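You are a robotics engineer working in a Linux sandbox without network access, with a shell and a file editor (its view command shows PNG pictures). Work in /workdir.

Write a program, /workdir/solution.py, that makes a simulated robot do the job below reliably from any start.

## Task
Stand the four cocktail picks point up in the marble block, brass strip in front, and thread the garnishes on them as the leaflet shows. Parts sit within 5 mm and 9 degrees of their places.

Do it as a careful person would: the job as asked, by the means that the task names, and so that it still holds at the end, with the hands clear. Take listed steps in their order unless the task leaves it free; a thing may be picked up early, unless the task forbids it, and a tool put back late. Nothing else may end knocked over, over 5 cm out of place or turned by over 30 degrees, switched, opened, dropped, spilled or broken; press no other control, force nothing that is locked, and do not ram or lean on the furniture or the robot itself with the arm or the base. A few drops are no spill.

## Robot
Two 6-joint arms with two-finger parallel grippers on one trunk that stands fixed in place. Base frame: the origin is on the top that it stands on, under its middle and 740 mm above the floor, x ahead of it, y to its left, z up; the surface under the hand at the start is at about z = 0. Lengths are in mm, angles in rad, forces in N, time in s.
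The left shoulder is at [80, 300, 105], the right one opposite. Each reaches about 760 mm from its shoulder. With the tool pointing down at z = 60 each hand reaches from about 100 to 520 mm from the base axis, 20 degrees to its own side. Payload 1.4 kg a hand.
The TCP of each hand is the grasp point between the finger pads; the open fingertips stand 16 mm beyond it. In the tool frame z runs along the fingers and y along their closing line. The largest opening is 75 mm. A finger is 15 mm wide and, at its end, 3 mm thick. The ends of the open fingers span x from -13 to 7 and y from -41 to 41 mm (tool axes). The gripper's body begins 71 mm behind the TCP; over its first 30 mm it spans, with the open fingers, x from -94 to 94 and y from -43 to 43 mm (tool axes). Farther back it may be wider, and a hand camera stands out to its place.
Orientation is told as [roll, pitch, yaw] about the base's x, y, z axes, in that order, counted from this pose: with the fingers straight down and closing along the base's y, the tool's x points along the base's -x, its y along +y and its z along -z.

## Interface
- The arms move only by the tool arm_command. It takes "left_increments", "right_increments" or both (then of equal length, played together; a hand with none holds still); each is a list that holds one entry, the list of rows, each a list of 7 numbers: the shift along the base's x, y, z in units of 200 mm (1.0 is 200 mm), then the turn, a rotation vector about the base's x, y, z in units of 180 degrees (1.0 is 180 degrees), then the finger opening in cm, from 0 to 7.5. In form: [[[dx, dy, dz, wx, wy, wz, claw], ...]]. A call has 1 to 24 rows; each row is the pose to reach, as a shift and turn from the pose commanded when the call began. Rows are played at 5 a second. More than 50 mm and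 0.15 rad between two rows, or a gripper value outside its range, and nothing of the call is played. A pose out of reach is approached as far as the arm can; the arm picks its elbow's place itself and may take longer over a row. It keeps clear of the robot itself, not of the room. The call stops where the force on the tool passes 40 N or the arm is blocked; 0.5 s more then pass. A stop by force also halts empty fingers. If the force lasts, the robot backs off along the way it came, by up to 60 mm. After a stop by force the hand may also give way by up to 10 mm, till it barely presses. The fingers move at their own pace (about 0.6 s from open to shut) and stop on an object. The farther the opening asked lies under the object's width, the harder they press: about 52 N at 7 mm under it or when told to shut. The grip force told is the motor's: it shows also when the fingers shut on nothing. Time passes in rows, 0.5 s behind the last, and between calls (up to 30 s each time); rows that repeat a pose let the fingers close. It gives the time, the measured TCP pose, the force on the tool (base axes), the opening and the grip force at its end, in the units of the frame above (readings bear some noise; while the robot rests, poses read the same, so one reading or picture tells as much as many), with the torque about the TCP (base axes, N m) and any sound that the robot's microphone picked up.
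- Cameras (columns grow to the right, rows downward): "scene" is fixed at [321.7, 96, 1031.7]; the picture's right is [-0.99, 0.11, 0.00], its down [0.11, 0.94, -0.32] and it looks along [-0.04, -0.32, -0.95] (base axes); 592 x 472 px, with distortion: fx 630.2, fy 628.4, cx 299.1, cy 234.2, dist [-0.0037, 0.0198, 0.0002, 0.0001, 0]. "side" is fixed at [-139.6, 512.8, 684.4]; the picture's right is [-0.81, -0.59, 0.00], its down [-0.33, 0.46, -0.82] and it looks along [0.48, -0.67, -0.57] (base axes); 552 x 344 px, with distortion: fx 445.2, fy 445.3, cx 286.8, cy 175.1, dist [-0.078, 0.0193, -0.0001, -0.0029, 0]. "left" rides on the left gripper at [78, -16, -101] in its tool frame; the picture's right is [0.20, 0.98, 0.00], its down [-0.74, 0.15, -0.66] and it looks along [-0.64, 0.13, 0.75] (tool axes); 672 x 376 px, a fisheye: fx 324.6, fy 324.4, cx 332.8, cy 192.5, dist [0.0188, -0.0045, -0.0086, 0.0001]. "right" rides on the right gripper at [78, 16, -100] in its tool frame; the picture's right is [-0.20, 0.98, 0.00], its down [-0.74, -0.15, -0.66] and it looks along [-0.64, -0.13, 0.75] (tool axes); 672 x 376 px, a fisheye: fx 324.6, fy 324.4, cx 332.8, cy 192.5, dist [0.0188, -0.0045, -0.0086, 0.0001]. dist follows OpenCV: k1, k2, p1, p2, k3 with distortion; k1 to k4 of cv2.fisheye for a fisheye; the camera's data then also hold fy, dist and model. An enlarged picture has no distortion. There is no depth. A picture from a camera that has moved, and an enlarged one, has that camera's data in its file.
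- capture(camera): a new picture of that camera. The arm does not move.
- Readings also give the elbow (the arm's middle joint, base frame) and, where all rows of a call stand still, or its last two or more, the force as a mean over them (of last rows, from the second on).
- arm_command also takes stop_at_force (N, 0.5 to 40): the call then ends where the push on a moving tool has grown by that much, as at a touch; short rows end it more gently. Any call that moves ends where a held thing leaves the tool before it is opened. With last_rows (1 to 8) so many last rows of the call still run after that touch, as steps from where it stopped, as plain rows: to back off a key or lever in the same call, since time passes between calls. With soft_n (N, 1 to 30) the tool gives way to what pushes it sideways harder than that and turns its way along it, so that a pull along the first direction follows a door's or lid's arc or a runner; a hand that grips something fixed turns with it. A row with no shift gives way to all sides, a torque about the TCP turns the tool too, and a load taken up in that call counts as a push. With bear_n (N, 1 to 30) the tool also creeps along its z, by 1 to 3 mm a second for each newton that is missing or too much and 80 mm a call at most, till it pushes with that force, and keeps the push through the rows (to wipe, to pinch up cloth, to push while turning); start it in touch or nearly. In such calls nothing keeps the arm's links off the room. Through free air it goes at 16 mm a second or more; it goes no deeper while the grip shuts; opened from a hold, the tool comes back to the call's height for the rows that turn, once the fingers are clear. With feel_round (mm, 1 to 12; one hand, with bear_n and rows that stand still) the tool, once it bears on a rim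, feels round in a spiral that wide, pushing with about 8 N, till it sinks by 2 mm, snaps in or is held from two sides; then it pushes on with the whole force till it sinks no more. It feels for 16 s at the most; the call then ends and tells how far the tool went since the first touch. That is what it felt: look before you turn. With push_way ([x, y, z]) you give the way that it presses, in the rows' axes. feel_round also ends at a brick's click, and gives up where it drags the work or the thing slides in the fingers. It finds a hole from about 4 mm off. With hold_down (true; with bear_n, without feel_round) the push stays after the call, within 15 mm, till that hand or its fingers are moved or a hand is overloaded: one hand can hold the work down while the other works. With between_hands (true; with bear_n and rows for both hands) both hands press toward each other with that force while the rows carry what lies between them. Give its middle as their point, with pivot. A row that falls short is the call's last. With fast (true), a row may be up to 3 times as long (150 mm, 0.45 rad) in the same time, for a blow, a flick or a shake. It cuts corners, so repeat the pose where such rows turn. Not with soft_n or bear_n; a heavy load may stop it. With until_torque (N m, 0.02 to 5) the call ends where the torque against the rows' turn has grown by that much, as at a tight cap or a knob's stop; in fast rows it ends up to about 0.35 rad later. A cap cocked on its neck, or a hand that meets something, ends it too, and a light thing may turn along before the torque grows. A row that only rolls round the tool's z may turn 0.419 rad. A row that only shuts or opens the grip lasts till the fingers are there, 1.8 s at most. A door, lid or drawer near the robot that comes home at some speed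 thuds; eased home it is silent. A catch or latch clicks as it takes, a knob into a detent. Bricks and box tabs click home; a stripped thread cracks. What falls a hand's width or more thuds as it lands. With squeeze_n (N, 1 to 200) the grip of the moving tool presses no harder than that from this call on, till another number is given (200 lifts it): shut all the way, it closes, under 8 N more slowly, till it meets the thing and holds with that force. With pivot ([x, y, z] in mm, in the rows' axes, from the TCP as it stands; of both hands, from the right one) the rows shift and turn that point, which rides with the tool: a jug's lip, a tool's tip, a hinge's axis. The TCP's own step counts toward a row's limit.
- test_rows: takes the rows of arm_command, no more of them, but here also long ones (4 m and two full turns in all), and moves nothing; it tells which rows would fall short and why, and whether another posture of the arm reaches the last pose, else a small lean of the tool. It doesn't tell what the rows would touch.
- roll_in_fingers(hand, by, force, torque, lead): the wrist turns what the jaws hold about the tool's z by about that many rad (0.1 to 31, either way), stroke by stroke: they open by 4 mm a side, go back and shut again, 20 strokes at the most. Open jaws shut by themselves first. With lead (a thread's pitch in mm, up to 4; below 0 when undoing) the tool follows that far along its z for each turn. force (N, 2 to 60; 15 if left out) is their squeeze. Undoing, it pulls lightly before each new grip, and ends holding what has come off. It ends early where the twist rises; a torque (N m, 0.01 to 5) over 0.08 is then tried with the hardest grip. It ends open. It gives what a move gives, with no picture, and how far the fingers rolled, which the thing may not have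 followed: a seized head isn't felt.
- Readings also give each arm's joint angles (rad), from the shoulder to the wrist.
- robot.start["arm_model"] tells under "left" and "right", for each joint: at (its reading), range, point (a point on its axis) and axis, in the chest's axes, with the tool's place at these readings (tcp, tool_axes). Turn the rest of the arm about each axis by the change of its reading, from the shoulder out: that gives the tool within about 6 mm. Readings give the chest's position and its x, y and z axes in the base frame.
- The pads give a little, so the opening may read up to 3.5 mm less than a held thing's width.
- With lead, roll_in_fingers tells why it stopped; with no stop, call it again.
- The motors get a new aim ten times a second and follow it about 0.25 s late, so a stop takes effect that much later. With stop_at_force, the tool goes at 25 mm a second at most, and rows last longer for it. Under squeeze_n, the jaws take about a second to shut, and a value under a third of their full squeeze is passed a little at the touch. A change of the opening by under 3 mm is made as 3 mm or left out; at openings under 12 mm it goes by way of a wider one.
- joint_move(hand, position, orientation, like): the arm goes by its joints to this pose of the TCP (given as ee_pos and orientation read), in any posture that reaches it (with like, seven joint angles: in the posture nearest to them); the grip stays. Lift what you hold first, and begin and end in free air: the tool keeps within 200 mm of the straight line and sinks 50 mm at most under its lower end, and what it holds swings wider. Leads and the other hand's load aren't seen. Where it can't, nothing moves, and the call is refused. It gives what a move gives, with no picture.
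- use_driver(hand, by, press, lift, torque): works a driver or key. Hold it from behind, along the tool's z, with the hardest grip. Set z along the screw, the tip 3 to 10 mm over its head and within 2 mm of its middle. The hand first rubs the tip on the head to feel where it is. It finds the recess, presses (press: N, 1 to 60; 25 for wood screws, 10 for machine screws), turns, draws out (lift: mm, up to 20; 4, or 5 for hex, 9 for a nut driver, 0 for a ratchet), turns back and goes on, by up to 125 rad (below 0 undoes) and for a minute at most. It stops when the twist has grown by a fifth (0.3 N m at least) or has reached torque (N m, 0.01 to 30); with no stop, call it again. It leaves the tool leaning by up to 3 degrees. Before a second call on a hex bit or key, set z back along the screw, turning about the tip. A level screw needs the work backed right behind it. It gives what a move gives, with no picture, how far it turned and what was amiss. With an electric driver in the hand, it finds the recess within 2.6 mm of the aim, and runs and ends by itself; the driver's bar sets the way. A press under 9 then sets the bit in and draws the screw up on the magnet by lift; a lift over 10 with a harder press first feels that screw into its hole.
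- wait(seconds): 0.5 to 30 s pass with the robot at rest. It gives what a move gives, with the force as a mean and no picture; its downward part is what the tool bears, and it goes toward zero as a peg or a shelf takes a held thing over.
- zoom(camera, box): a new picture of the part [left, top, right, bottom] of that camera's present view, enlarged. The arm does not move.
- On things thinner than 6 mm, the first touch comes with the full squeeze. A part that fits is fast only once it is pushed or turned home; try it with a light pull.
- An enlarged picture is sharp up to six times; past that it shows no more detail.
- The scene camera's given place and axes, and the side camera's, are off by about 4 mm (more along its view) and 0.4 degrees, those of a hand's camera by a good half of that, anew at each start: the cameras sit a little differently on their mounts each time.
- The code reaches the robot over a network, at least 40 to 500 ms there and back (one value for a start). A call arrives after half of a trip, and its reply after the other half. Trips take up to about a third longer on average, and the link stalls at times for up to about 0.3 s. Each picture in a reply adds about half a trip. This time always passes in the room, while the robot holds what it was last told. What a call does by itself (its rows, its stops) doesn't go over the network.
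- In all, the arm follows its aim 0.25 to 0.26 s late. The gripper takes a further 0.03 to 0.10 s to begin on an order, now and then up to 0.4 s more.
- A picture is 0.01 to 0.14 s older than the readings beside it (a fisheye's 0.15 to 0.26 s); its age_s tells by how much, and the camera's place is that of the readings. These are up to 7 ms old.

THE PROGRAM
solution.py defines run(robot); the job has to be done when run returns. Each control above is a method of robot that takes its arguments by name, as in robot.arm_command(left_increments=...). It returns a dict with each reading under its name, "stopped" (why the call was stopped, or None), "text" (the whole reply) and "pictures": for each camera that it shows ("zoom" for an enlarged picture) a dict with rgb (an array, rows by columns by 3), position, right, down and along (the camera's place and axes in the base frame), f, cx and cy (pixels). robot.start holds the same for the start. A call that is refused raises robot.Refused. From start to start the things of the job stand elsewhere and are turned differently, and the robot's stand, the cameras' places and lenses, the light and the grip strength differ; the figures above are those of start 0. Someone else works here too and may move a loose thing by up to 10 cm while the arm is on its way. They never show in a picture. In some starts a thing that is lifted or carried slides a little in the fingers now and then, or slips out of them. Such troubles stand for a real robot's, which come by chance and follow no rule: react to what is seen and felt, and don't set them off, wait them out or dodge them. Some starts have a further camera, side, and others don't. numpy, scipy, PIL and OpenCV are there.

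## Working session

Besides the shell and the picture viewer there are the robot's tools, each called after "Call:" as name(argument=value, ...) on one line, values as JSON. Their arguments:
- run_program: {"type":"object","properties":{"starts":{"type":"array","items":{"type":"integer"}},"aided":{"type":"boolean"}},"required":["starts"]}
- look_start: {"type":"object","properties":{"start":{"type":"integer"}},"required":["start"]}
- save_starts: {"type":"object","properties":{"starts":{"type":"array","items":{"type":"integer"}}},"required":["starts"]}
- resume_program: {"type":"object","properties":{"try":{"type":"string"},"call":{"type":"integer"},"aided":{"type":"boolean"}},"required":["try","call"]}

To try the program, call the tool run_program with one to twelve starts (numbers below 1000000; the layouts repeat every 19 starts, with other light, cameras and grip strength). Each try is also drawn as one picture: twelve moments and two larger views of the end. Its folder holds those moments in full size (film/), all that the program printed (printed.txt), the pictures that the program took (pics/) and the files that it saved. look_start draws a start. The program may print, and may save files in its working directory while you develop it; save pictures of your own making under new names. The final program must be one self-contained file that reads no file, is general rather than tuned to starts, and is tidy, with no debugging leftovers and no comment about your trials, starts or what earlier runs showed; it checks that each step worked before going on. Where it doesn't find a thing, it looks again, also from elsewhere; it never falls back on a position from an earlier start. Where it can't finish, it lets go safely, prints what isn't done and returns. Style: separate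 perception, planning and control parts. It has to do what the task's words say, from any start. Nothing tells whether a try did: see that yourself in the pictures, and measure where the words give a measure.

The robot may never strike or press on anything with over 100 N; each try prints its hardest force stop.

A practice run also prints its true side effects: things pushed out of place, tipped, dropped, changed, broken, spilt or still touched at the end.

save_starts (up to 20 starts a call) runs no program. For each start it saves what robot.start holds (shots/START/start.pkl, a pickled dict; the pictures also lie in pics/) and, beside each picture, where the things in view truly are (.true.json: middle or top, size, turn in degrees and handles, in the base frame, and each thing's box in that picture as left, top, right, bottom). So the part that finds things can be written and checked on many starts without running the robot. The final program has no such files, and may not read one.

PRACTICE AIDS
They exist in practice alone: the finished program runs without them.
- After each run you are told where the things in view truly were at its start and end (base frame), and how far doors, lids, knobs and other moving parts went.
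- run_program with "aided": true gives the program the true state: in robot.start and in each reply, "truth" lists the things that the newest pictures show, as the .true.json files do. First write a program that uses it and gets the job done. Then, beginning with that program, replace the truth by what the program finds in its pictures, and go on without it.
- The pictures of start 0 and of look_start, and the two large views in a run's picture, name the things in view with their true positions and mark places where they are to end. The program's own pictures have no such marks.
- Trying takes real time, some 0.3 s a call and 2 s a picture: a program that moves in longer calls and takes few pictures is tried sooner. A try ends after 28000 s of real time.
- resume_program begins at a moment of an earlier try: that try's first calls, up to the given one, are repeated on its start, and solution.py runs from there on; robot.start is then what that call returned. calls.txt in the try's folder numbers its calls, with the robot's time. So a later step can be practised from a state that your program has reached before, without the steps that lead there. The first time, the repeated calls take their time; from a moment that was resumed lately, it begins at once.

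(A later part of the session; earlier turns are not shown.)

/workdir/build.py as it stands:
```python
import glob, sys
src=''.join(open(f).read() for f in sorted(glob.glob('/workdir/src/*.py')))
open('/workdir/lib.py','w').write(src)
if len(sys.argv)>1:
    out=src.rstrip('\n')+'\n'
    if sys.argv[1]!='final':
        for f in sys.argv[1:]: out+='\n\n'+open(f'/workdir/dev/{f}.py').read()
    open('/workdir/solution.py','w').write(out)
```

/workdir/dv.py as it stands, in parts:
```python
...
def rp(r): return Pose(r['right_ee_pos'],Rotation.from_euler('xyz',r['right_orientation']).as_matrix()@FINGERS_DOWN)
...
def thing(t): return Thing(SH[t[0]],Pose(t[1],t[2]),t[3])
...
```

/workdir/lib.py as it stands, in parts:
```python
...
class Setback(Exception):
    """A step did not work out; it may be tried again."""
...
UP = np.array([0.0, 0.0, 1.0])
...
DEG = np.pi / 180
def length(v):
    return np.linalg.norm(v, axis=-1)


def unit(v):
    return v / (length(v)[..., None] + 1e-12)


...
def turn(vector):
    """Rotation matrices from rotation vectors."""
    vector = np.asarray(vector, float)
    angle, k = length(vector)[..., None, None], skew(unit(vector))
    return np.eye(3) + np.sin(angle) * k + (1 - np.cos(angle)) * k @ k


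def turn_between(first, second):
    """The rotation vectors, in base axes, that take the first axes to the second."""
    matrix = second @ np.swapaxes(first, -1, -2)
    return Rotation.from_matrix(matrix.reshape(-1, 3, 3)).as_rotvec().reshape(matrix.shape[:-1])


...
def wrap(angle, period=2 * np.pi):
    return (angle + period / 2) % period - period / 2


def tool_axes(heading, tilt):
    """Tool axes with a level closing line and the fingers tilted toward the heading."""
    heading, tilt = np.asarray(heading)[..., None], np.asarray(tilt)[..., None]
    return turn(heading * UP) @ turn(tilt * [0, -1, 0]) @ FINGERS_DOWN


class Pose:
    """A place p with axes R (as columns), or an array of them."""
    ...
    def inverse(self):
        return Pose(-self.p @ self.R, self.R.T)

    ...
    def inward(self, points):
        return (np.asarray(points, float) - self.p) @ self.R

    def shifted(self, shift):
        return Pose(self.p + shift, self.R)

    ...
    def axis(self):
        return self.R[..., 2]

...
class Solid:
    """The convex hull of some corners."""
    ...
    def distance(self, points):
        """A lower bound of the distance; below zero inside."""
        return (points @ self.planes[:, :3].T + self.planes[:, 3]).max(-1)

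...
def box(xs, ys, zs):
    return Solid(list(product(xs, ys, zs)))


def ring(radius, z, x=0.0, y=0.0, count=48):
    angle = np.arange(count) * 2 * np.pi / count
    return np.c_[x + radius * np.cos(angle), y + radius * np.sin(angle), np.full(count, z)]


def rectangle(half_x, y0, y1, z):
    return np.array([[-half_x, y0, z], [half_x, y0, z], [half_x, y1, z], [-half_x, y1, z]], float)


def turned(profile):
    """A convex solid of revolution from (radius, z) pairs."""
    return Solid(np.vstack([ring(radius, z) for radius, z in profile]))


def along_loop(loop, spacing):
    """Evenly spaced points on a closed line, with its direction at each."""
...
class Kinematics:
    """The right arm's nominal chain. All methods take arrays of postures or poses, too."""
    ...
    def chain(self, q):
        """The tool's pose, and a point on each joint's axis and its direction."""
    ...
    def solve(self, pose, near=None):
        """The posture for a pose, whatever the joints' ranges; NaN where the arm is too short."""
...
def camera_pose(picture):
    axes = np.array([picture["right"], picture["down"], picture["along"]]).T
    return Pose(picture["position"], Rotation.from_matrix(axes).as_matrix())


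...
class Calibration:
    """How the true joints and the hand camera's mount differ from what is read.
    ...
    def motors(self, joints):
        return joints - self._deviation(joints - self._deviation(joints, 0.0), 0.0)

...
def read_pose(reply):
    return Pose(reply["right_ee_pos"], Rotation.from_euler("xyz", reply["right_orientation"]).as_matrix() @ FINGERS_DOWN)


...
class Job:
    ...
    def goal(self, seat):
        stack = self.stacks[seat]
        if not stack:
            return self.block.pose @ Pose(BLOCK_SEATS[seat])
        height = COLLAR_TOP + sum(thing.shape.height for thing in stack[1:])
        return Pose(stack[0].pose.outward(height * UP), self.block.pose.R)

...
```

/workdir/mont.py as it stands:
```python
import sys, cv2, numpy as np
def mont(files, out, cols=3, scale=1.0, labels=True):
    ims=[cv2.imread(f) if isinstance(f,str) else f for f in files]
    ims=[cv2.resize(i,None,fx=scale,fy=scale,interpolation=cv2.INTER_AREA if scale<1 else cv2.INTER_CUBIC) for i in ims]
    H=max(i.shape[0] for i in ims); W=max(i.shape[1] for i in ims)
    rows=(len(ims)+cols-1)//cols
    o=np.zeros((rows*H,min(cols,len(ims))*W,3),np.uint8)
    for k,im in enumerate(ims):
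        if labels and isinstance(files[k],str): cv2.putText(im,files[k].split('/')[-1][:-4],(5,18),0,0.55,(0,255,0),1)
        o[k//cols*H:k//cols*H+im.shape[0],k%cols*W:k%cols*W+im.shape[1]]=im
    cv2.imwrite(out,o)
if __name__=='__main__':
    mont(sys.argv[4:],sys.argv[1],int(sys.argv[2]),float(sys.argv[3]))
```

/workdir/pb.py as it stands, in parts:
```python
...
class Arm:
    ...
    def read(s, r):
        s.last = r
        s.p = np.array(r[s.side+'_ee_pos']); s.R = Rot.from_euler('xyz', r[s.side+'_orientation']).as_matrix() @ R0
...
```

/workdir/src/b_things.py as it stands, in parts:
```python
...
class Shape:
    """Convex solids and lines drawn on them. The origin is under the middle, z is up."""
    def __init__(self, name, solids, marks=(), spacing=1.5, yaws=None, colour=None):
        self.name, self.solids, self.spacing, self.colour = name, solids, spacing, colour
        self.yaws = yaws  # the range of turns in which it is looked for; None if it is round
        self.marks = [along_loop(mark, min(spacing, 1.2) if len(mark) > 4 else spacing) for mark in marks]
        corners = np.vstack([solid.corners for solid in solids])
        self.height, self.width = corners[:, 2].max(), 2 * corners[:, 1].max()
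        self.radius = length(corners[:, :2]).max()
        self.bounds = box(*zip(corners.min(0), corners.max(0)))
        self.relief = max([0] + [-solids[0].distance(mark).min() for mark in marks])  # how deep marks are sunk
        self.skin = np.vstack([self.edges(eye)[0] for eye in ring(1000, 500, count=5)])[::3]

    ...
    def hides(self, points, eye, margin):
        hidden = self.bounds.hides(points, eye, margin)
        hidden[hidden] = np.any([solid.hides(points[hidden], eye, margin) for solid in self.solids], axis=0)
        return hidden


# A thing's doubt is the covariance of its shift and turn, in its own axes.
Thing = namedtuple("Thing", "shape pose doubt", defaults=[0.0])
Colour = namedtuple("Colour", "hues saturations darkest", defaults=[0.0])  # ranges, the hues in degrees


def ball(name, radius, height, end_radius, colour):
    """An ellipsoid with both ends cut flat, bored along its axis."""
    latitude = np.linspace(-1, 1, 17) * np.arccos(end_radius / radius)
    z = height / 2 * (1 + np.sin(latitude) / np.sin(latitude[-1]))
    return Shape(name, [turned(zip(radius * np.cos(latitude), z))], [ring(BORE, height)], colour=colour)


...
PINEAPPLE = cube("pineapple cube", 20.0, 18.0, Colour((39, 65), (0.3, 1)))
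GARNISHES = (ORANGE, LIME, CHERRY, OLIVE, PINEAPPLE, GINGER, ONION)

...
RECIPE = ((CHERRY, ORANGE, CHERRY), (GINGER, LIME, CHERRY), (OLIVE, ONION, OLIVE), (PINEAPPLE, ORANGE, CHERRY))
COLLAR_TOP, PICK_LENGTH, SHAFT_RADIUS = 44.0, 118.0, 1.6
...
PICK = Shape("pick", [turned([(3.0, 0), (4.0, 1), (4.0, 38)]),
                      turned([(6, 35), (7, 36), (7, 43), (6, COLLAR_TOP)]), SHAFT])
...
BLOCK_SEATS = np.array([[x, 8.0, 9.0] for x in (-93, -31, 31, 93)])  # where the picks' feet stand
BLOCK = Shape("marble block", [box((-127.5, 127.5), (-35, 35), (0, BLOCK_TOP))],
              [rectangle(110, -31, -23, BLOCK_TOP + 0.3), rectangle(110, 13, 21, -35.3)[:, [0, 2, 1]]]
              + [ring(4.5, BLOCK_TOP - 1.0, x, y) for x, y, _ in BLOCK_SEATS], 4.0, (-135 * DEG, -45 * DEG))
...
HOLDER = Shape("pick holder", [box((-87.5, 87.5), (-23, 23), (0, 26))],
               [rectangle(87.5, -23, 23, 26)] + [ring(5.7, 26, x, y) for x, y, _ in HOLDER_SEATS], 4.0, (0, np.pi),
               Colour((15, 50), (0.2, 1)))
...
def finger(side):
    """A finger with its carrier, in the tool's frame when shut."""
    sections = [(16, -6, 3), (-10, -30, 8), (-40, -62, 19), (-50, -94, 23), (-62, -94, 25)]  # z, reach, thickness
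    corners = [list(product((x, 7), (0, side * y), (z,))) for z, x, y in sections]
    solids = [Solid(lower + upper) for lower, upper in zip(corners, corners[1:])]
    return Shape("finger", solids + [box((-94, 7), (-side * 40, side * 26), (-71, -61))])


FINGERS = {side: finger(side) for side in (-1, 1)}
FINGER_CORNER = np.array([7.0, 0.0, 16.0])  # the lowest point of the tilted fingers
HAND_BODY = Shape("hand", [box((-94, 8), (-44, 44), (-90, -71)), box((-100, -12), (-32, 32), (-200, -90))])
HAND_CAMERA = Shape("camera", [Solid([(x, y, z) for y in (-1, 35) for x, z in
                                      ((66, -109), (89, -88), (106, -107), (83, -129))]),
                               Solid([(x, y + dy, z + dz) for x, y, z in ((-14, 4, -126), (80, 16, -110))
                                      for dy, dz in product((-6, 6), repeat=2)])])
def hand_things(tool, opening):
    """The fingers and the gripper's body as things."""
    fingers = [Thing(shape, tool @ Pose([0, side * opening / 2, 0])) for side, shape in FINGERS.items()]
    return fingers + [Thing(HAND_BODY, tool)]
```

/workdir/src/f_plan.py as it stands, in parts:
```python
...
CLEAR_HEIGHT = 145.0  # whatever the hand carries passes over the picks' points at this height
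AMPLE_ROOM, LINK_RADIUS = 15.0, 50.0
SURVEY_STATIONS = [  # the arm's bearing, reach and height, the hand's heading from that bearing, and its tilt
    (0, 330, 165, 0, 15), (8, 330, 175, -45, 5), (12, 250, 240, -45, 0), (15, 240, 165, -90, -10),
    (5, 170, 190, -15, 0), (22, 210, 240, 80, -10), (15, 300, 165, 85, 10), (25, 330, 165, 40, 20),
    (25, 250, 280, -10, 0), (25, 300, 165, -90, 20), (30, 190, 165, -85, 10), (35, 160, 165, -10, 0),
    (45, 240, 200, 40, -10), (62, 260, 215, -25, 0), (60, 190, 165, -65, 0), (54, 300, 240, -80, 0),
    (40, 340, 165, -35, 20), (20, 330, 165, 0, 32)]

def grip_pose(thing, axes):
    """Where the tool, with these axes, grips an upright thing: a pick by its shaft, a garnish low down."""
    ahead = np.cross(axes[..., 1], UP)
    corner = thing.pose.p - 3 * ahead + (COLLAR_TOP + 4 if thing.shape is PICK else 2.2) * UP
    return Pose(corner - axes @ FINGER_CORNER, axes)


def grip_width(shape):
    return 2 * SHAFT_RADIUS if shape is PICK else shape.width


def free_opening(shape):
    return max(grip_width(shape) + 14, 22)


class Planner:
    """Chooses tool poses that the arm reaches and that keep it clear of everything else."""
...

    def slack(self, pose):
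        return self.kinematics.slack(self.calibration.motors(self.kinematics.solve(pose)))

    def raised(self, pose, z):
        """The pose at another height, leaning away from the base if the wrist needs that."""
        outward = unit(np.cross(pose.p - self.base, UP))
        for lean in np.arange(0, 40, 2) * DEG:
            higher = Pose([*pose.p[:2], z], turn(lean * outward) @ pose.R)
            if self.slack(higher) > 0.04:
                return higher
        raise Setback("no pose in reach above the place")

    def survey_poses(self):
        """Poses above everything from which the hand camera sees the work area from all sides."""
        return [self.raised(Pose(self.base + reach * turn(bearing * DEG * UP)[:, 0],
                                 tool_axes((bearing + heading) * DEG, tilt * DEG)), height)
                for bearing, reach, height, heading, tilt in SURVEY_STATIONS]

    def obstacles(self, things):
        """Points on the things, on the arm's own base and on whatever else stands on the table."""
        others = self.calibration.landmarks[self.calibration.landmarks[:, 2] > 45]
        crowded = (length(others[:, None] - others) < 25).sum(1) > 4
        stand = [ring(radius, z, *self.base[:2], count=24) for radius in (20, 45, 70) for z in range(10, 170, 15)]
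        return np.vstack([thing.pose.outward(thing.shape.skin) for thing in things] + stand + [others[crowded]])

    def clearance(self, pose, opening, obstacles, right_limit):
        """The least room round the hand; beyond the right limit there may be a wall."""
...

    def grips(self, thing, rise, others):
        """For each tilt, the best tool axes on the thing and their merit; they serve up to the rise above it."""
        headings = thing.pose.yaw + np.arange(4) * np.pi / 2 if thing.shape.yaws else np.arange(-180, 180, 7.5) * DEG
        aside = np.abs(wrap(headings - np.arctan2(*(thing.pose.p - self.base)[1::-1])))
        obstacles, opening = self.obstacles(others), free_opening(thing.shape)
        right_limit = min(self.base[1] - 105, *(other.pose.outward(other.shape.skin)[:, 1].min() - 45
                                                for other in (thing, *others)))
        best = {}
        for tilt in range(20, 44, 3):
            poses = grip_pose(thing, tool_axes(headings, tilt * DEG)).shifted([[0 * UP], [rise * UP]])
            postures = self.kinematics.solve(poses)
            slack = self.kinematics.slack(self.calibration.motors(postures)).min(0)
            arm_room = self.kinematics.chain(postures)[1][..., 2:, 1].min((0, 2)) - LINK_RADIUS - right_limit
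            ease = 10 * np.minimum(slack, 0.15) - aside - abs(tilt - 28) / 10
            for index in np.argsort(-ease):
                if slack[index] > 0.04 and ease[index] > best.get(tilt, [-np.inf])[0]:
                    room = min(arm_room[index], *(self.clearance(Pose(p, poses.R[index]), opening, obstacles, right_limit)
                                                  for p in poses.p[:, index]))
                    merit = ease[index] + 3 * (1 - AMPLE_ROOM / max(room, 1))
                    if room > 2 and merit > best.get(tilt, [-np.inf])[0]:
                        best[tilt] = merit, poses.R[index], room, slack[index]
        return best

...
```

```bash
cd /workdir && python3 - <<'E'
import re
p='src/b_things.py'; s=open(p).read()
s=s.replace('''        self.marks = [along_loop(mark, min(spacing, 1.2) if len(mark) > 4 else spacing) for mark in marks]
''','''        self.lines = marks
        self.marks = [along_loop(mark, min(spacing, 1.2) if np.ptp(mark[:, 0]) < 15 else spacing) for mark in marks]
''')
s=s.replace('''        return hidden


# A thing's''','''        return hidden

    def squashed(self, width):
        """The shape pressed to this width along its y."""
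        scale = [1, min(width / self.width, 1), 1]
        return Shape(self.name, [Solid(solid.corners * scale) for solid in self.solids],
                     [line * scale for line in self.lines], self.spacing, self.yaws, self.colour)


# A thing's''')
a=s.index('def ball('); b=s.index('GARNISHES = ')
s=s[:a]+'''def ball(name, radius, height, colour, barrel=False):
    """A ball or a barrel with flat ends, bored along its axis."""
    way, bulge = np.linspace(-1, 1, 17), radius - END_RADIUS
    radii = radius - bulge * way ** 2 if barrel else np.sqrt(radius ** 2 - bulge * (radius + END_RADIUS) * way ** 2)
    marks = [ring(MOUTH_RADIUS, height)] + [ring(END_RADIUS, height)] * barrel
    return Shape(name, [turned(zip(radii, height / 2 * (1 + way)))], marks, colour=colour)


def wheel(name, radius, height, colour):
    """A slice with rings of rind and pith round its bore."""
    marks = [ring(mark, height) for mark in (radius - 1.7, radius - 5, 5.55, MOUTH_RADIUS)]
    return Shape(name, [turned([(radius, 0), (radius, height)])], marks, 2.0, colour=colour)


def cube(name, side, height, colour):
    half = side / 2
    marks = [rectangle(half, -half, half, height), ring(3.15, height)]
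    return Shape(name, [box((-half, half), (-half, half), (0, height))], marks, yaws=(-45 * DEG, 45 * DEG), colour=colour)


MOUTH_RADIUS, END_RADIUS = 3.7, 6.1
CHERRY = ball("cherry", 11.35, 19.3, Colour((-35, 14), (0.25, 1)))
OLIVE = ball("olive", 10.0, 24.2, Colour((48, 100), (0.3, 1)), barrel=True)
ONION = ball("pearl onion", 10.4, 17.1, Colour((-180, 180), (0, 0.27), 0.45))
ORANGE = wheel("orange wheel", 25.0, 8.0, Colour((8, 48), (0.25, 1)))
LIME = wheel("lime wheel", 21.0, 8.0, Colour((58, 140), (0.2, 1)))
GINGER = cube("candied ginger", 18.0, 12.9, Colour((14, 39), (0.35, 1)))
PINEAPPLE = cube("pineapple cube", 20.0, 18.0, Colour((39, 65), (0.3, 1)))
'''+s[b:]
s=s.replace('''    sections = [(16, -6, 3), (-10, -30, 8), (-40, -62, 19), (-50, -94, 23), (-62, -94, 25)]  # z, reach, thickness
    corners = [list(product((x, 7), (0, side * y), (z,))) for z, x, y in sections]
''','''    sections = [((-4.5, 4.2), 3, 16), ((-30, 7), 8, -10), ((-62, 7), 19, -40), ((-94, 7), 23, -50), ((-94, 7), 25, -62)]
    corners = [list(product(xs, (0, side * thickness), (z,))) for xs, thickness, z in sections]
''')
s=s.replace("FINGER_CORNER = np.array([7.0, 0.0, 16.0])","FINGER_CORNER = np.array([4.2, 0.0, 16.0])")
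open(p,'w').write(s)
E
sed -n 41,70p runs/011_start13/notes.txt | cut -c1-150; sed -n 124,152p runs/011_start13/notes.txt | cut -c1-150; head -5 runs/011_start13/calls.txt; tail -3 runs/011_start13/calls.txt
```

```text
39 == PLAN pick [ 406.  -345.2    2.1] tilt 23 [-22, 37]
40  travel 1 None [ 403.3 -344.1   95.1] err [-1.1 -0.1 -4. ] F [1.7, 0.5, 1.3] op 22.1
41   fit remeasure pick 0.79 [ 406.  -345.1    1.9] d [-0.1  0.2 -0.3] lean [0.  0.2]
42  glide 1 True [ 403.2 -343.9   52.9] err [-0.8 -0.7 -0.8] F [0.0, 0.1, 1.2] op 22.1
43   fit remeasure pick 0.83 [ 405.9 -345.4    1.7] d [ 0.  -0.3 -0.1] lean [0.1 0.3]
44  settle 1 True [ 403.2 -344.2   49.7] err [ 0.1 -0.   0.9] F [0.5, 0.4, 0.7] op 22.1
45  fingers (0,) {'squeeze_n': 30} -> 2.3 29.8
46   fit check_hand pick 0.72 [ 406.2 -345.2    1.7] d [ 0.2  0.1 -0. ] lean [0.2 0.5]
47  glide 1 True [ 406.2 -345.2   36.7] err [-1.4 -0.6 -3.2] F [-0.3, 0.0, -2.5] op 2.3
48   fit check_hand pick 0.66 [ 405.1 -345.1   33.2] d [ 0.3  0.2 -0.3] lean [0.9 0.5]
49  glide 1 True [ 405.1 -345.1  160. ] err [-1.4 -0.1 -2. ] F [-2.9, 0.7, -1.9] op 2.3
50  travel 1 None [397.5  -4.6  51.1] err [-1.1 -1.  -2.2] F [2.7, 2.6, 1.2] op 2.3
51   fit check_hand pick 0.73 [397.5  -5.8  48.7] d [ 0.2  0.1 -0.2] lean [ 0.5 -0.6]
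51   fit check_seat marble block 0.93 [387.1 -96.9  -3.4] d [ 0.5  0.1 -0.5] lean [ 0. -0.]
52  glide 1 True [398.   -4.2  38.6] err [-2.5 -0.5 -3.2] F [5.0, 3.6, 0.8] op 2.3
55  settle 3 True [398.   -4.2  30.6] err [-0.1  0.   3.5] F [-0.1, -1.9, -0.7] op 2.3
56   fit check_hand pick 0.74 [398.   -4.1  33.9] d [ 0.1  0.  -0.2] lean [ 0.3 -0.1]
56   fit check_seat marble block 0.94 [386.8 -96.7  -3.9] d [-0.1  0.4 -0.4] lean [ 0.1 -0.1]
61  settle 5 True [397.6  -3.9  30.1] err [0.6 0.2 4.7] F [-0.3, -0.7, -0.7] op 2.3
62  dip 1 None 20.12036692128417 err [-0.4 -0.2 -9.9] F [-1.3, -0.6, -0.5] op 2.3
63   fit check_hand pick 0.70 [397.6  -4.3  20.2] d [ 0.1 -0.  -0.1] lean [ 2. -0.]
63   fit check_seat marble block 0.98 [386.8 -96.6  -3.9] d [-0.   0.1  0. ] lean [ 0.1 -0.1]
64  glide 1 True [397.6  -3.9   6.1] err [ 0.2 -0.4 -0.9] F [3.1, 1.9, 1.1] op 2.3
65   fit check_hand pick 0.61 [397.8  -4.1   5.5] d [-0.1  0.   0.2] lean [ 0.1 -0.2]
66  fingers (20,) {} -> 20.1 0.0
67   fit remeasure pick 0.80 [397.9  -4.4   5.3] d [-0.1 -0.6  0.2] lean [ 0.  -0.2]
68  glide 1 True [395.3  -6.9 127.5] err [-0.6  0.  -0.8] F [-4.4, -3.9, -3.1] op 20.1
68 == PLAN pick [ 362.4 -336.     2.5] tilt 20 [-7, 37]
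69  glide 1 True [394.8  -7.2 147.5] err [-0.6 -0.1 -1. ] F [-3.0, -3.3, -2.5] op 20.1
70  travel 1 None [ 359.5 -335.7   95.5] err [ 0.6  1.9 -0.2] F [-2.2, 0.6, 0.5] op 20.1
121 == PLAN pick [ 274.7 -317.3    3.4] tilt 29 [-30, 15]
122  glide 1 True [ 391.1 -130.4  147.6] err [-0.6  0.  -2.3] F [-3.7, -1.9, -2.1] op 20.1
123  travel 1 None [ 272.1 -315.8   96.4] err [-1.3  1.3  0.5] F [3.1, 0.3, 1.7] op 20.1
124   fit remeasure pick 0.82 [ 273.8 -317.     3. ] d [-0.9 -0.2 -0.4] lean [0.  0.3]
125  glide 1 True [ 271.2 -315.5   54. ] err [ 0.3 -0.1 -0.2] F [0.2, -0.3, 1.6] op 20.1
126   fit remeasure pick 0.87 [ 274.  -316.7    3.4] d [0.  0.4 0.4] lean [0.1 0.5]
131  settle 5 True [ 271.4 -315.2   51.4] err [ 0.3 -0.2  0.2] F [-0.9, -0.5, -0.6] op 20.1
132  fingers (0,) {'squeeze_n': 30} -> 2.3 29.8
133   fit check_hand pick 0.76 [ 274.2 -316.7    3.7] d [0.2 0.1 0.3] lean [0.4 0.4]
134  glide 1 True [ 274.2 -316.7   38.7] err [-3.  -1.9 -0.8] F [-0.5, -0.4, -2.3] op 2.3
135   fit check_hand pick 0.73 [ 271.  -316.6   37.7] d [ 0.2  0.4 -0.2] lean [0.6 0. ]
136  glide 1 True [ 271.  -316.6  160. ] err [-1.6 -0.8 -2.3] F [-1.4, -0.3, -1.7] op 2.3
137  travel 1 None [ 392.7 -190.1   49.4] err [-1.4  1.1 -0.3] F [1.4, -0.8, 1.6] op 2.3
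138   fit check_hand pick 0.76 [ 391.2 -189.2   49.1] d [ 0.2  0.1 -0.1] lean [ 0.4 -0.3]
138   fit check_seat marble block 0.93 [387.1 -97.6  -3.9] d [-0.5 -0.7  0.5] lean [ 0.3 -0.1]
139  glide 1 True [ 392.5 -190.8   38. ] err [-1.9  1.3 -0.6] F [0.2, 0.2, 1.5] op 2.3
144  settle 5 True [ 392.5 -190.8   30. ] err [2.  0.  7.4] F [-0.1, 0.2, 0.3] op 2.3
145   fit check_hand pick 0.77 [ 394.4 -190.2   37.2] d [ 0.1  0.1 -0.1] lean [-0.2  0. ]
145   fit check_seat marble block 0.95 [387.  -97.4  -3.9] d [0.  0.3 0.1] lean [ 0.3 -0.1]
152  settle 7 True [ 392.4 -190.6   30.1] err [1.5 0.  7.1] F [1.1, 0.8, 0.4] op 2.3
153  dip 1 None 20.07689873705449 err [-0.3 -0.1 -9.6] F [-2.3, -1.0, -1.0] op 2.3
154   fit check_hand pick 0.75 [ 392.3 -190.8   20.4] d [ 0.1 -0.1 -0.1] lean [2.5 0.3]
154   fit check_seat marble block 0.91 [387.1 -97.4  -3.8] d [ 0.  -0.   0.1] lean [ 0.3 -0.1]
155  glide 1 True [ 392.3 -190.6    6.2] err [ 0.3 -0.1 -0.7] F [1.6, 0.0, -0.2] op 2.3
156   fit check_hand pick 0.60 [ 392.6 -190.6    5.7] d [-0.   0.1  0.1] lean [-0.4  0. ]
157  fingers (20,) {} -> 20.1 0.1
158   fit remeasure pick 0.82 [ 392.9 -190.7    5.9] d [ 0.5 -0.2  0.7] lean [ 0.3 -0.2]
159  glide 1 True [ 388.6 -192.   127.6] err [-2.1 -0.2 -2.7] F [-0.7, 0.4, -1.7] op 20.1
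159 == PLAN cherry [272.3 -48.3   2.5] tilt 29 [52, 7]
1 1.5 s arm_command
2 2.6 s arm_command
3 4.4 s arm_command
4 4.7 s capture
5 7.4 s arm_command
292 445.2 s zoom
293 447.7 s arm_command
294 447.9 s zoom
```

```bash
cd /workdir && python3 - <<'E'
p='src/f_plan.py'; s=open(p).read()
a=s.index('def grip_pose('); b=s.index('def grip_width')
s=s[:a]+'''def upright_hold(shape, tilt):
    """A standing thing's pose in the frame of the tilted tool: a pick held by its shaft, a garnish low down."""
    axes = tool_axes(0.0, tilt)
    corner = [-2.0, 0.0, COLLAR_TOP + 6] if shape is PICK else [-1.5, 0.0, min(1.6 + (shape.height - 8) / 5, 4)]
    return Pose(corner - axes @ FINGER_CORNER, axes).inverse()


'''+s[b:]
a=s.index('    def raised('); b=s.index('    def obstacles')
s=s[:a]+'''    def raised(self, pose, z):
        """The pose at another height, leaning or also moved away from the base if the wrist needs that."""
        outward = unit((pose.p - self.base) * [1, 1, 0])
        axes = turn(np.arange(0, 40, 2)[:, None] * DEG * np.cross(outward, UP)) @ pose.R
        for shift in range(0, 140, 15):
            place = np.array([*pose.p[:2], z]) + shift * outward
            postures = self.kinematics.solve(Pose(place, axes))
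            wrist_reach = length((self.kinematics.chain(postures)[1][:, 3] - self.base)[:, :2])
            good = (self.kinematics.slack(self.calibration.motors(postures)) > 0.04) & (wrist_reach > NEAREST_WRIST)
            if good.any():
                return Pose(place, axes[good.argmax()])
        raise Setback("no pose in reach above the place")

    def survey_poses(self, lowest):
        """Poses above everything from which the hand camera sees the work area from all sides."""
        return [self.raised(Pose(self.base + reach * turn(bearing * DEG * UP)[:, 0],
                                 tool_axes((bearing + heading) * DEG, tilt * DEG)), max(height, lowest))
                for bearing, reach, height, heading, tilt in SURVEY_STATIONS]

'''+s[b:]
a=s.index('    def slack('); b=s.index('    def raised(')
s=s[:a]+s[b:]
a=s.index('    def grips(')
s=s[:a]+'''    def best_spin(self, thing, hold, rise, obstacles, right_limit):
        """Of the poses in which the thing looks the same, the best to have it in this hold, and its merit.

        The hand has room and reach there and up to the rise above.
        """
        spins = np.arange(0, 360, 90 if thing.shape.yaws else 7.5)[:, None] * DEG * UP
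        poses = thing.pose @ Pose(0 * spins, turn(spins))
        tools = (poses @ hold.inverse()).shifted([[0 * UP], [rise * UP]])
        postures = self.kinematics.solve(tools)
        pivots = self.kinematics.chain(postures)[1]
        slack = self.kinematics.slack(self.calibration.motors(postures)).min(0)
        arm_room = np.minimum(pivots[..., 2:, 1].min((0, 2)) - LINK_RADIUS - right_limit,
                              length((pivots[0, :, 3] - self.base)[:, :2]) - NEAREST_WRIST)
        ease = 10 * np.minimum(slack, 0.15) - np.abs(wrap(tools.yaw - np.arctan2(*(thing.pose.p - self.base)[1::-1])))
        best = Choice(-np.inf, None)
        for index in np.argsort(-ease):
            if slack[index] > 0.04 and ease[index] > best.merit:
                room = min(arm_room[index], *(self.clearance(Pose(p, tools.R[index]), free_opening(thing.shape), obstacles,
                                                             right_limit) for p in tools.p[:, index]))
                merit = ease[index] + 3 * (1 - AMPLE_ROOM / max(room, 1))
                if room > 2 and merit > best.merit:
                    best = Choice(merit, Pose(poses.p[index], poses.R[index]))
        return best

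    def surroundings(self, thing, others):
        """The obstacles for a hand at the thing, and the y beyond which there may be a wall."""
        beside = [other for other in others if length((other.pose.p - thing.pose.p)[:2]) > 10]
        rightmost = min(other.pose.outward(other.shape.skin)[:, 1].min() for other in (thing, *others))
        return self.obstacles(beside), min(self.base[1] - 105, rightmost - 45)

    def taking(self, thing, goal, rise, others):
        """A hold that serves both here and at the goal, and the thing's pose as spun for it."""
        placed = Thing(thing.shape, goal)
        here, there, best = self.surroundings(thing, others), self.surroundings(placed, others), Choice(-np.inf, None)
        for tilt in range(20, 44, 3):
            hold = upright_hold(thing.shape, tilt * DEG)
            merit, pose = self.best_spin(thing, hold, APPROACH, *here)
            merit += self.best_spin(placed, hold, rise, *there).merit - abs(tilt - 28) / 5
            if merit > best.merit:
                best = Choice(merit, (hold, pose))
        return best.plan

    def setting(self, held, goal, rise, others):
        """The axes in which the held thing is best set at the goal."""
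        placed = Thing(held.shape, goal)
        pose = self.best_spin(placed, held.pose, rise, *self.surroundings(placed, others)).plan
        if pose is None:
            raise Setback(f"no way to set the {held.shape.name} as it is held")
        return pose.R


'''
s=s.replace('AMPLE_ROOM, LINK_RADIUS = 15.0, 50.0\n','''APPROACH = 45.0  # the hand comes straight down on a thing from this height above its grip
AMPLE_ROOM, LINK_RADIUS, NEAREST_WRIST = 15.0, 50.0, 70.0
''').replace('def upright_hold','Choice = namedtuple("Choice", "merit plan")\n\n\ndef upright_hold').replace(')]\n\n\nChoice',')]\n\nChoice')
open(p,'w').write(s)
E
cat > t10.py <<'E'
from dv import *
names={'red cherry':CHERRY,'green olive':OLIVE,'pearl onion':ONION,'orange wheel':ORANGE,'lime wheel':LIME,'candied ginger':GINGER,'pineapple cube':PINEAPPLE,'steel cocktail pick':PICK,'marble pick block':BLOCK}
def layout(s):
    st=pickle.load(open(f'shots/{s}/start.pkl','rb')); K=Kinematics(st); C=Calibration(K,rp(st).inverse()@camera_pose(st['pictures']['right'])); P=Planner(C)
    L={}
    for cam in ('scene','side','left','right'):
        try:
            for t in json.load(open(f'shots/{s}/pics/000_{cam}.true.json'))['things']: L[t['name'],tuple(t['centre'])]=t
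        except FileNotFoundError: pass
    T=[Thing(names[t['name']],Pose([*t['centre'][:2],t['foot_top_z'][0]],turn(t['yaw']*DEG*UP))) for t in L.values() if t['name'] in names]
    pk=sorted([t for t in T if t.shape is PICK],key=lambda t:t.pose.p[0]); d=pk[-1].pose.p-pk[0].pose.p
    T.append(Thing(HOLDER,Pose([*((pk[0].pose.p+pk[-1].pose.p)/2)[:2],0],turn(np.arctan2(d[1],d[0])*UP))))
    return P,T
if __name__=='__main__':
  for s in eval(sys.argv[1]):
    P,T=layout(s); B=[t for t in T if t.shape is BLOCK][0]
    free=list(T); out=[]; t0=time.time(); top=[9+COLLAR_TOP]*4
    for seat,sh in [(i,PICK) for i in range(4)]+[(i,RECIPE[i][l-3]) for l in range(3) for i in range(4)]:
        c=sorted([t for t in free if t.shape is sh],key=lambda t:-length(t.pose.p-P.base))
        if not c: continue
        th=c[0]; free=[t for t in free if t is not th]; T=[t for t in T if t is not th]
        g=B.pose@Pose(BLOCK_SEATS[seat] if sh is PICK else [*BLOCK_SEATS[seat][:2],top[seat]])
        if sh is not PICK: top[seat]+=sh.height
        try:
            rise=(85 if sh is PICK else 150-g.p[2]); hold,pose=P.taking(th,g,rise,T); R=P.setting(Thing(sh,hold),g,rise,T)
            a,b=pose@hold.inverse(),Pose(g.p,R)@hold.inverse(); z=215 if sh is PICK else 165
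            ra,rb=(P.clearance(x,free_opening(sh),*P.surroundings(Thing(sh,y),T)) for x,y in ((a,pose),(b,g)))
            sa,sb=(length((P.raised(x,z).p-x.p)[:2]) for x in (a,b))
            if min(ra,rb)<7 or sa+sb>0: out.append(f'{sh.name[:3]} t{np.arccos(-a.R[2,2])/DEG:.0f} h{a.yaw/DEG:.0f}/{b.yaw/DEG:.0f} r{ra:.0f}/{rb:.0f}'+(f' S{sa:.0f}/{sb:.0f}' if sa+sb else ''))
        except (Setback,TypeError) as e: out.append(f'{sh.name[:3]} FAIL{th.pose.p}{e}')
        T.append(Thing(sh,g))
    print(s,len(T),round(time.time()-t0),' | '.join(out),flush=True)
E
python3 build.py; export OMP_NUM_THREADS=1; (python3 t10.py 'range(0,10)' > /tmp/a.txt 2>&1 & python3 t10.py 'range(10,19)' > /tmp/b.txt 2>&1; wait); cat /tmp/a.txt /tmp/b.txt
```

```text
0 17 6 pic t29 h-76/7 r15/15 S30/0
1 17 7 che t29 h139/60 r15/15 S15/0
2 17 7 
3 17 6 
4 17 7 
5 17 7 
6 17 7 
7 17 7 pic t29 h-83/35 r11/15 S30/0 | pic FAIL[ 172. -319.    5.]cannot unpack non-iterable NoneType object | che t35 h142/65 r15/15 S45/0
8 17 7 pic t29 h-88/32 r12/15 S15/0 | pic t26 h-88/17 r4/15 S45/0 | che t32 h135/17 r9/15 S60/0
9 17 7 
10 17 6 
11 17 7 
12 17 7 pic t29 h-77/14 r15/15 S15/0
13 17 6 che t32 h138/58 r15/15 S30/0
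14 17 6 
15 17 7 
16 17 7 che t29 h104/19 r15/14 S30/0
17 17 7 
18 17 7 pic t29 h-83/22 r11/15 S30/0 | pic FAIL[ 167. -330.    5.]cannot unpack non-iterable NoneType object
```

```bash
cd /workdir && cat > t23.py <<'E'
from t10 import *
P,T=layout(int(sys.argv[1])); th=min([t for t in T if t.shape is PICK],key=lambda t:t.pose.p[0]); T=[t for t in T if t.shape is not PICK]; S=P.surroundings(th,T); print(th.pose.p,S[1])
for tilt in (14,17,20,26,32):
    hold=upright_hold(PICK,tilt*DEG); out=[]
    for h in range(-135,136,15):
        a=Pose(th.pose.p,turn(h*DEG*UP))@hold.inverse(); q=P.kinematics.solve(a); pv=P.kinematics.chain(q)[1]
        out.append(f'{h}:{P.kinematics.slack(q):.2f},{P.clearance(a,22,*S):.0f},{length((pv[3]-P.base)[:2]):.0f},{pv[2:,1].min()-50-S[1]:.0f}')
    print(tilt,' '.join(out))
E
python3 t23.py 7; python3 -c "
import cv2
from mont import mont
import os
ims=[cv2.imread(f'shots/{s}/pics/000_{c}.png') for s in (7,18) for c in ('scene','side') if os.path.exists(f'shots/{s}/pics/000_{c}.png')]
mont(ims,'v/a.png',2,1.2)"
```

```text
[ 172. -319.    5.] -405.0
14 -135:-0.14,-7,124,29 -120:0.13,-5,120,28 -105:0.18,-1,115,27 -90:0.23,-2,111,27 -75:0.28,-1,106,27 -60:0.33,-5,103,28 -45:0.36,-3,100,29 -30:0.39,-6,98,29 -15:0.40,-10,97,29 0:0.39,-4,97,30 15:0.38,-8,98,30 30:0.35,-6,100,30 45:0.32,-7,104,30 60:0.27,-28,108,30 75:0.22,-40,112,30 90:0.17,-45,117,30 105:0.05,-49,121,30 120:-0.21,-45,125,30 135:-0.48,-31,128,30
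17 -135:-0.21,-6,133,35 -120:0.04,-5,127,35 -105:0.16,-1,119,35 -90:0.22,-2,111,35 -75:0.27,-4,102,35 -60:0.32,-5,95,35 -45:0.36,-3,89,35 -30:0.39,-7,85,35 -15:0.41,-10,83,32 0:0.40,-6,83,29 15:0.39,-7,86,26 30:0.35,-8,91,23 45:0.31,-10,97,20 60:0.26,-32,105,18 75:0.20,-45,113,17 90:0.15,-49,121,17 105:-0.03,-54,129,18 120:-0.28,-49,135,19 135:-0.53,-34,140,21
20 -135:-0.28,-5,144,41 -120:-0.04,-4,135,42 -105:0.14,-1,124,43 -90:0.20,-2,112,43 -75:0.26,-7,100,43 -60:0.31,-5,89,42 -45:0.36,-6,79,41 -30:0.40,-7,73,40 -15:0.41,-10,70,35 0:0.41,-6,70,29 15:0.39,-8,74,22 30:0.35,-11,82,15 45:0.30,-14,92,10 60:0.24,-36,104,7 75:0.18,-49,116,4 90:0.13,-54,127,4 105:-0.11,-58,137,6 120:-0.35,-53,146,9 135:-0.58,-38,152,13
26 -135:-0.41,-5,165,50 -120:-0.20,1,153,44 -105:0.04,-1,138,38 -90:0.15,-2,120,32 -75:0.21,-6,101,28 -60:0.28,-9,81,29 -45:0.35,-7,63,37 -30:0.39,-9,50,48 -15:0.42,-7,43,42 0:0.42,-12,44,27 15:0.38,-9,53,13 30:0.33,-9,68,-0 45:0.26,-19,87,-10 60:0.20,-42,106,-17 75:0.13,-57,125,-20 90:-0.03,-61,142,-20 105:-0.26,-65,157,-17 120:-0.47,-59,168,-11 135:-0.66,-43,177,-3
32 -135:-0.52,-3,188,47 -120:-0.33,2,173,39 -105:-0.13,2,155,29 -90:0.09,-2,134,17 -75:0.16,-6,109,4 -60:0.23,-8,81,-4 -45:0.30,-8,54,-2 -30:0.38,-9,31,22 -15:0.39,-8,18,46 0:0.41,-8,20,25 15:0.36,-11,36,2 30:0.28,-12,61,-16 45:0.21,-23,89,-30 60:0.14,-47,116,-39 75:0.03,-63,140,-43 90:-0.19,-68,161,-43 105:-0.39,-71,178,-38 120:-0.56,-64,191,-29 135:-0.73,-47,201,-18
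```

View /workdir/v/a.png

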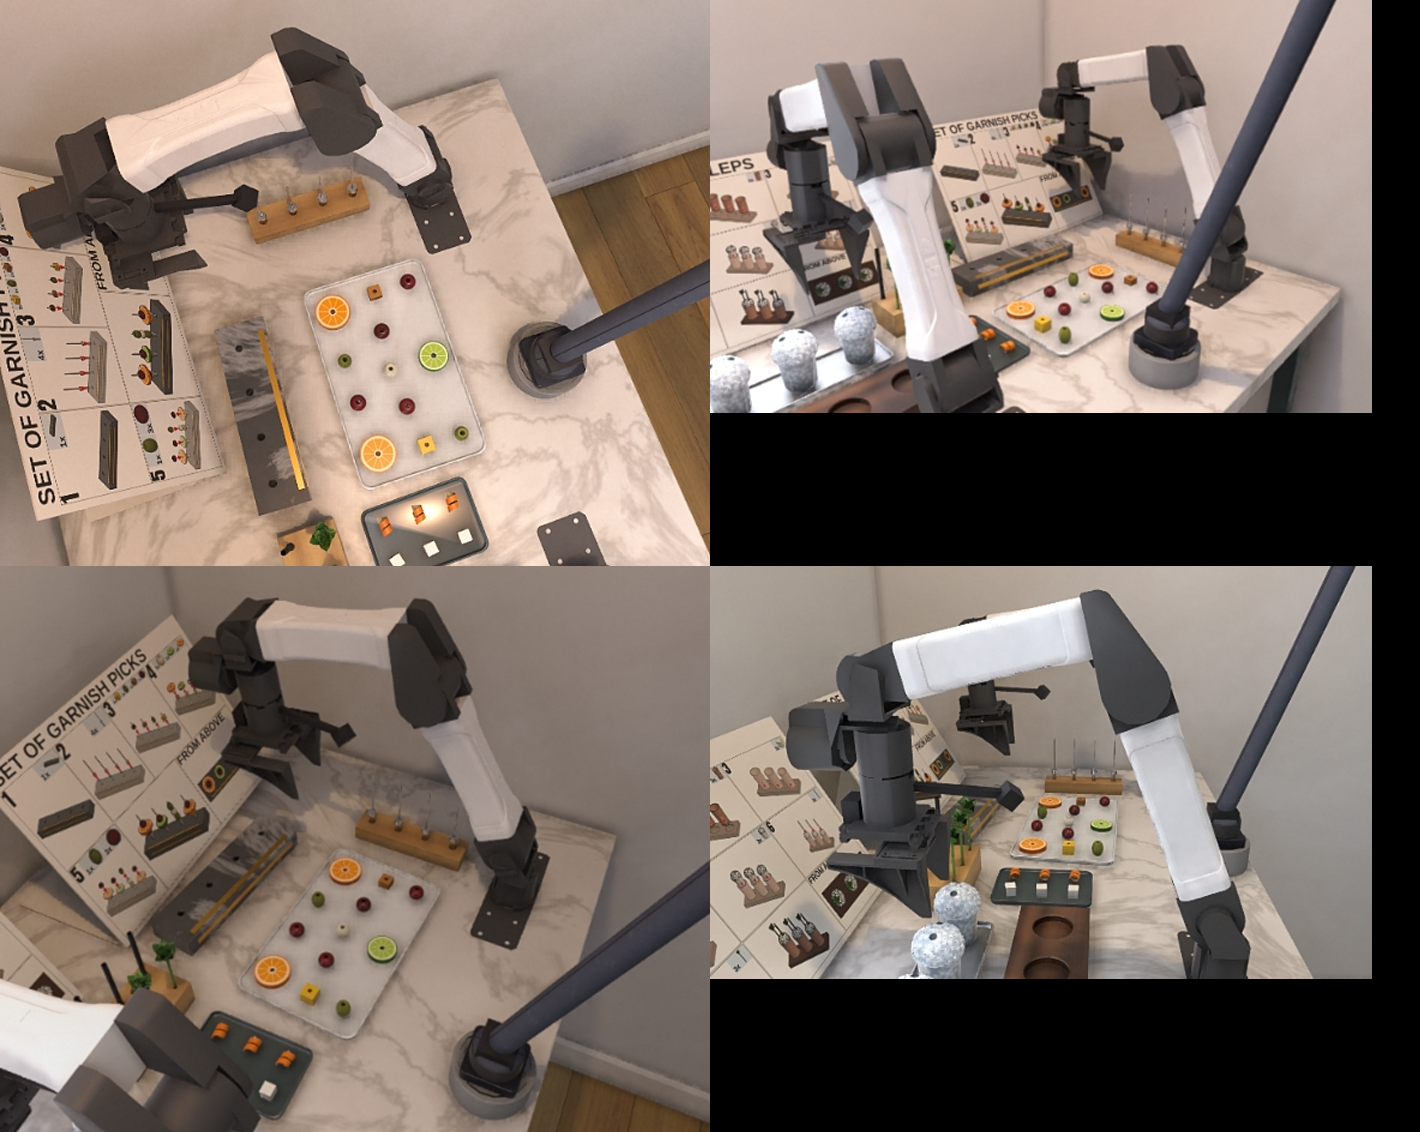

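```bash
cd /workdir && cat > dev/selfc.py <<'E'
import pickle
def run(robot):
    K=Kinematics(robot.start); s=read_pose(robot.start); out=[]
    for z in (20,65,110):
        for tilt in (20,32):
            for h in range(-120,121,15):
                R=tool_axes(h*DEG,tilt*DEG); rs=np.linspace(218,80,24)
                rows=[[*((np.array([K.pivots[0,0]+r,K.pivots[0,1],z])-s.p)/200),*(turn_between(s.R,R)/np.pi),2.2] for r in rs]
                try: t=robot.test_rows(right_increments=[rows]); t={k:v for k,v in t.items() if k!='pictures'}
                except robot.Refused as e: t=dict(text='REF '+str(e))
                out.append((z,tilt,h,t))
    pickle.dump(out,open('self.pkl','wb')); print(out[8][3]['text'][:900], list(out[8][3]))
E
python3 build.py selfc
```

```text
(no output)
```

Call:
run_program(starts=[7], aided=true)

```text
start 7: the program ran to its end; ended at 10 s after 102 calls; force stops 0; side effects: none; picture: runs/012_start7/film.png
truly, at the start (base frame, mm): marble pick block middle [390.0, -59.0, 17.0], turned -93.0 degrees; steel cocktail pick middle [172.0, -319.0, 64.0], turned -91.0 degrees; red cherry middle [199.0, -115.0, 14.0], turned -91.0 degrees; orange wheel middle [254.0, -164.0, 8.0], turned -91.0 degrees; red cherry middle [201.0, -5.0, 14.0], turned -91.0 degrees; steel cocktail pick middle [217.0, -320.0, 64.0], turned -91.0 degrees; candied ginger middle [189.0, -172.0, 11.0], turned -91.0 degrees; lime wheel middle [142.0, -58.0, 8.0], turned -91.0 degrees; red cherry middle [139.0, -170.0, 14.0], turned -91.0 degrees; steel cocktail pick middle [262.0, -320.0, 64.0], turned -91.0 degrees; green olive middle [145.0, 54.0, 16.0], turned -91.0 degrees; pearl onion middle [205.0, -60.0, 13.0], turned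 -91.0 degrees; green olive middle [261.0, -91.0, 16.0], turned -91.0 degrees; steel cocktail pick middle [307.0, -321.0, 64.0], turned -91.0 degrees; pineapple cube middle [195.0, 52.0, 13.0], turned -91.0 degrees; orange wheel middle [259.0, 42.0, 8.0], turned -91.0 degrees
truly, at the end (base frame, mm): marble pick block middle [390.0, -59.0, 17.0], turned -93.0 degrees; steel cocktail pick middle [172.0, -319.0, 64.0], turned -91.0 degrees; red cherry middle [199.0, -115.0, 14.0], turned -91.0 degrees; orange wheel middle [254.0, -164.0, 8.0], turned -91.0 degrees; red cherry middle [201.0, -5.0, 14.0], turned -91.0 degrees; steel cocktail pick middle [217.0, -320.0, 64.0], turned -91.0 degrees; candied ginger middle [189.0, -172.0, 11.0], turned -91.0 degrees; lime wheel middle [142.0, -58.0, 8.0], turned -91.0 degrees; red cherry middle [139.0, -170.0, 14.0], turned -91.0 degrees; steel cocktail pick middle [262.0, -320.0, 64.0], turned -91.0 degrees; green olive middle [145.0, 54.0, 16.0], turned -91.0 degrees; pearl onion middle [205.0, -60.0, 13.0], turned -91.0 degrees; green olive middle [261.0, -91.0, 16.0], turned -91.0 degrees; steel cocktail pick middle [307.0, -321.0, 64.0], turned -91.0 degrees; pineapple cube middle [195.0, 52.0, 13.0], turned -91.0 degrees; orange wheel middle [259.0, 42.0, 8.0], turned -91.0 degrees
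right hand would fall short: row 5, 6, 7, 8, 9, 10, 11, 12, 13, 14, 15, 16, 17, 18, 19, 20, 21, 22, 23, 24 (row 5: the arm would meet the robot's body; short by 6.0 mm and 0.0 rad; no clear posture reaches the last pose from here) ['stopped', 'text', 'right hand would fall short', 'truth']
```

```bash
cd /workdir && cat > t24.py <<'E'
from t10 import *
import re
P,T=layout(7); K=P.kinematics; O=pickle.load(open('runs/012_start7/self.pkl','rb')); rs=np.linspace(218,80,24); last=None
for z,tilt,h,t in O:
    m=re.search(r'\(row (\d+): ([^;]*); short by ([\d.]+)',t['text'])
    if (z,tilt)!=last: print(); print(z,tilt,end=': '); last=z,tilt
    if not m: print(h,t['text'][:30],end=' | '); continue
    r=rs[int(m[1])-1]; a=Pose([K.pivots[0,0]+r,K.pivots[0,1],z],tool_axes(h*DEG,tilt*DEG)); q=K.solve(a); pv=K.chain(q)[1]
    ax=np.c_[np.tile(P.base[:2],(22,1)),np.arange(0,110,5)]
    d=[min(s.distance(p.pose.inward(ax)).min() for s in p.shape.solids) for p in (*hand_things(a,75),Thing(HAND_CAMERA,a))]
    print(f"{h}:{r:.0f}{'B' if 'body' in m[2] else 'R'} w{length((pv[3]-P.base)[:2]):.0f} f{min(d[:2]):.0f} b{d[2]:.0f} c{d[3]:.0f}",end=' | ')
E
python3 t24.py
```

```text
20 20: -120:218R w241 f122 b145 c170 | -105:128B w143 f52 b80 c115 | -90:128B w132 f52 b84 c123 | -75:128B w121 f43 b80 c123 | -60:128B w110 f35 b67 c110 | -45:116B w89 f41 b40 c81 | -30:116B w82 f58 b57 c57 | -15:170B w131 f112 b117 c43 | 0:194B w153 f133 b145 c44 | 15:194B w155 f129 b139 c40 | 30:170B w135 f100 b101 c50 | 45:110B w83 f37 b36 c43 | 60:122B w104 f32 b62 c71 | 75:128B w121 f43 b80 c89 | 90:128B w132 f52 b84 c93 | 105:128B w143 f52 b80 c115 | 120:218R w241 f122 b145 c182 | 
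20 32: -120:218R w275 f125 b145 c170 | -105:218R w257 f142 b167 c197 | -90:122B w149 f49 b78 c115 | -75:128B w131 f44 b80 c120 | -60:128B w106 f35 b67 c110 | -45:122B w76 f32 b42 c85 | -30:158B w86 f69 b63 c78 | -15:170B w84 f88 b86 c43 | 0:200B w110 f118 b117 c44 | 15:194B w108 f107 b106 c35 | 30:170B w97 f75 b72 c50 | 45:146B w96 f43 b59 c68 | 60:128B w106 f35 b67 c76 | 75:128B w131 f44 b80 c89 | 90:128B w154 f54 b84 c102 | 105:218R w257 f142 b167 c176 | 120:218R w275 f125 b145 c188 | 
65 20: -120:218R w241 f125 b145 c172 | -105:122B w137 f54 b74 c111 | -90:122B w126 f58 b78 c119 | -75:128B w121 f59 b80 c123 | -60:128B w110 f43 b67 c110 | -45:110B w83 f49 b51 c77 | -30:98B w64 f55 b58 c48 | -15:146B w107 f103 b111 c37 | 0:182B w141 f140 b149 c43 | 15:182B w143 f134 b144 c40 | 30:158B w123 f99 b107 c44 | 45:116B w89 f52 b55 c47 | 60:128B w110 f43 b67 c76 | 75:128B w121 f59 b80 c89 | 90:122B w126 f58 b78 c106 | 105:122B w137 f54 b74 c110 | 120:218R w241 f125 b145 c188 | 
65 32: -120:218R w275 f125 b145 c173 | -105:212R w251 f141 b161 c194 | -90:122B w149 f58 b78 c118 | -75:128B w131 f58 b80 c123 | -60:134B w111 f44 b72 c115 | -45:122B w76 f45 b44 c85 | -30:110B w44 f53 b52 c54 | -15:170B w84 f105 b110 c43 | 0:206B w116 f133 b146 c50 | 15:206B w120 f129 b140 c43 | 30:176B w103 f96 b100 c53 | 45:128B w81 f49 b48 c56 | 60:134B w111 f44 b72 c81 | 75:134B w136 f63 b85 c94 | 90:122B w149 f58 b78 c110 | 105:212R w251 f141 b161 c170 | 120:218R w275 f125 b145 c188 | 
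110 20: -120:218R w241 f125 b145 c174 | -105:122R w137 f67 b86 c136 | -90:110B w115 f58 b76 c120 | -75:104B w98 f47 b66 c103 | -60:98B w81 f40 b59 c84 | -45:86B w60 f51 b55 c73 | -30 every row is in reach | -15 every row is in reach | 0:140B w99 f122 b125 c53 | 15:140B w101 f118 b121 c53 | 30:104B w70 f77 b78 c47 | 45:92B w66 f55 b55 c70 | 60:104B w87 f43 b58 c81 | 75:110B w104 f53 b66 c102 | 90:110B w115 f58 b76 c120 | 105:122R w137 f67 b86 c136 | 120:218R w241 f125 b145 c188 | 
110 32: -120:218R w275 f125 b145 c192 | -105:212R w251 f141 b161 c197 | -90:134R w159 f70 b90 c133 | -75:110R w118 f50 b62 c105 | -60:104B w89 f40 b48 c89 | -45:92B w57 f48 b50 c64 | -30:80B w25 f52 b53 c60 | -15 every row is in reach | 0:182B w92 f140 b149 c48 | 15:176B w90 f131 b139 c45 | 30:134B w64 f88 b93 c32 | 45:92B w57 f48 b50 c64 | 60:104B w89 f40 b48 c76 | 75:110R w118 f50 b62 c99 | 90:134R w159 f70 b90 c121 | 105:212R w251 f141 b161 c179 | 120:218R w275 f125 b145 c192 | 
```

```bash
cd /workdir && sed -i 's/out=\[\]$/out=[]; robot.arm_command(right_increments=[[[0,0,0,0,0,0,2.2]]*5])/; s/for z in (20,65,110)/for z in (20,60,100)/; s/for tilt in (20,32)/for tilt in (17,23,29)/; s/np.linspace(218,80,24)/np.linspace(195,80,24)/' dev/selfc.py && python3 build.py selfc && sed -i 's/012_start7/013_start18/; s/218,80/195,80/; s/hand_things(a,75)/hand_things(a,22)/; s/layout(7)/layout(18)/' t24.py
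```

```text
(no output)
```

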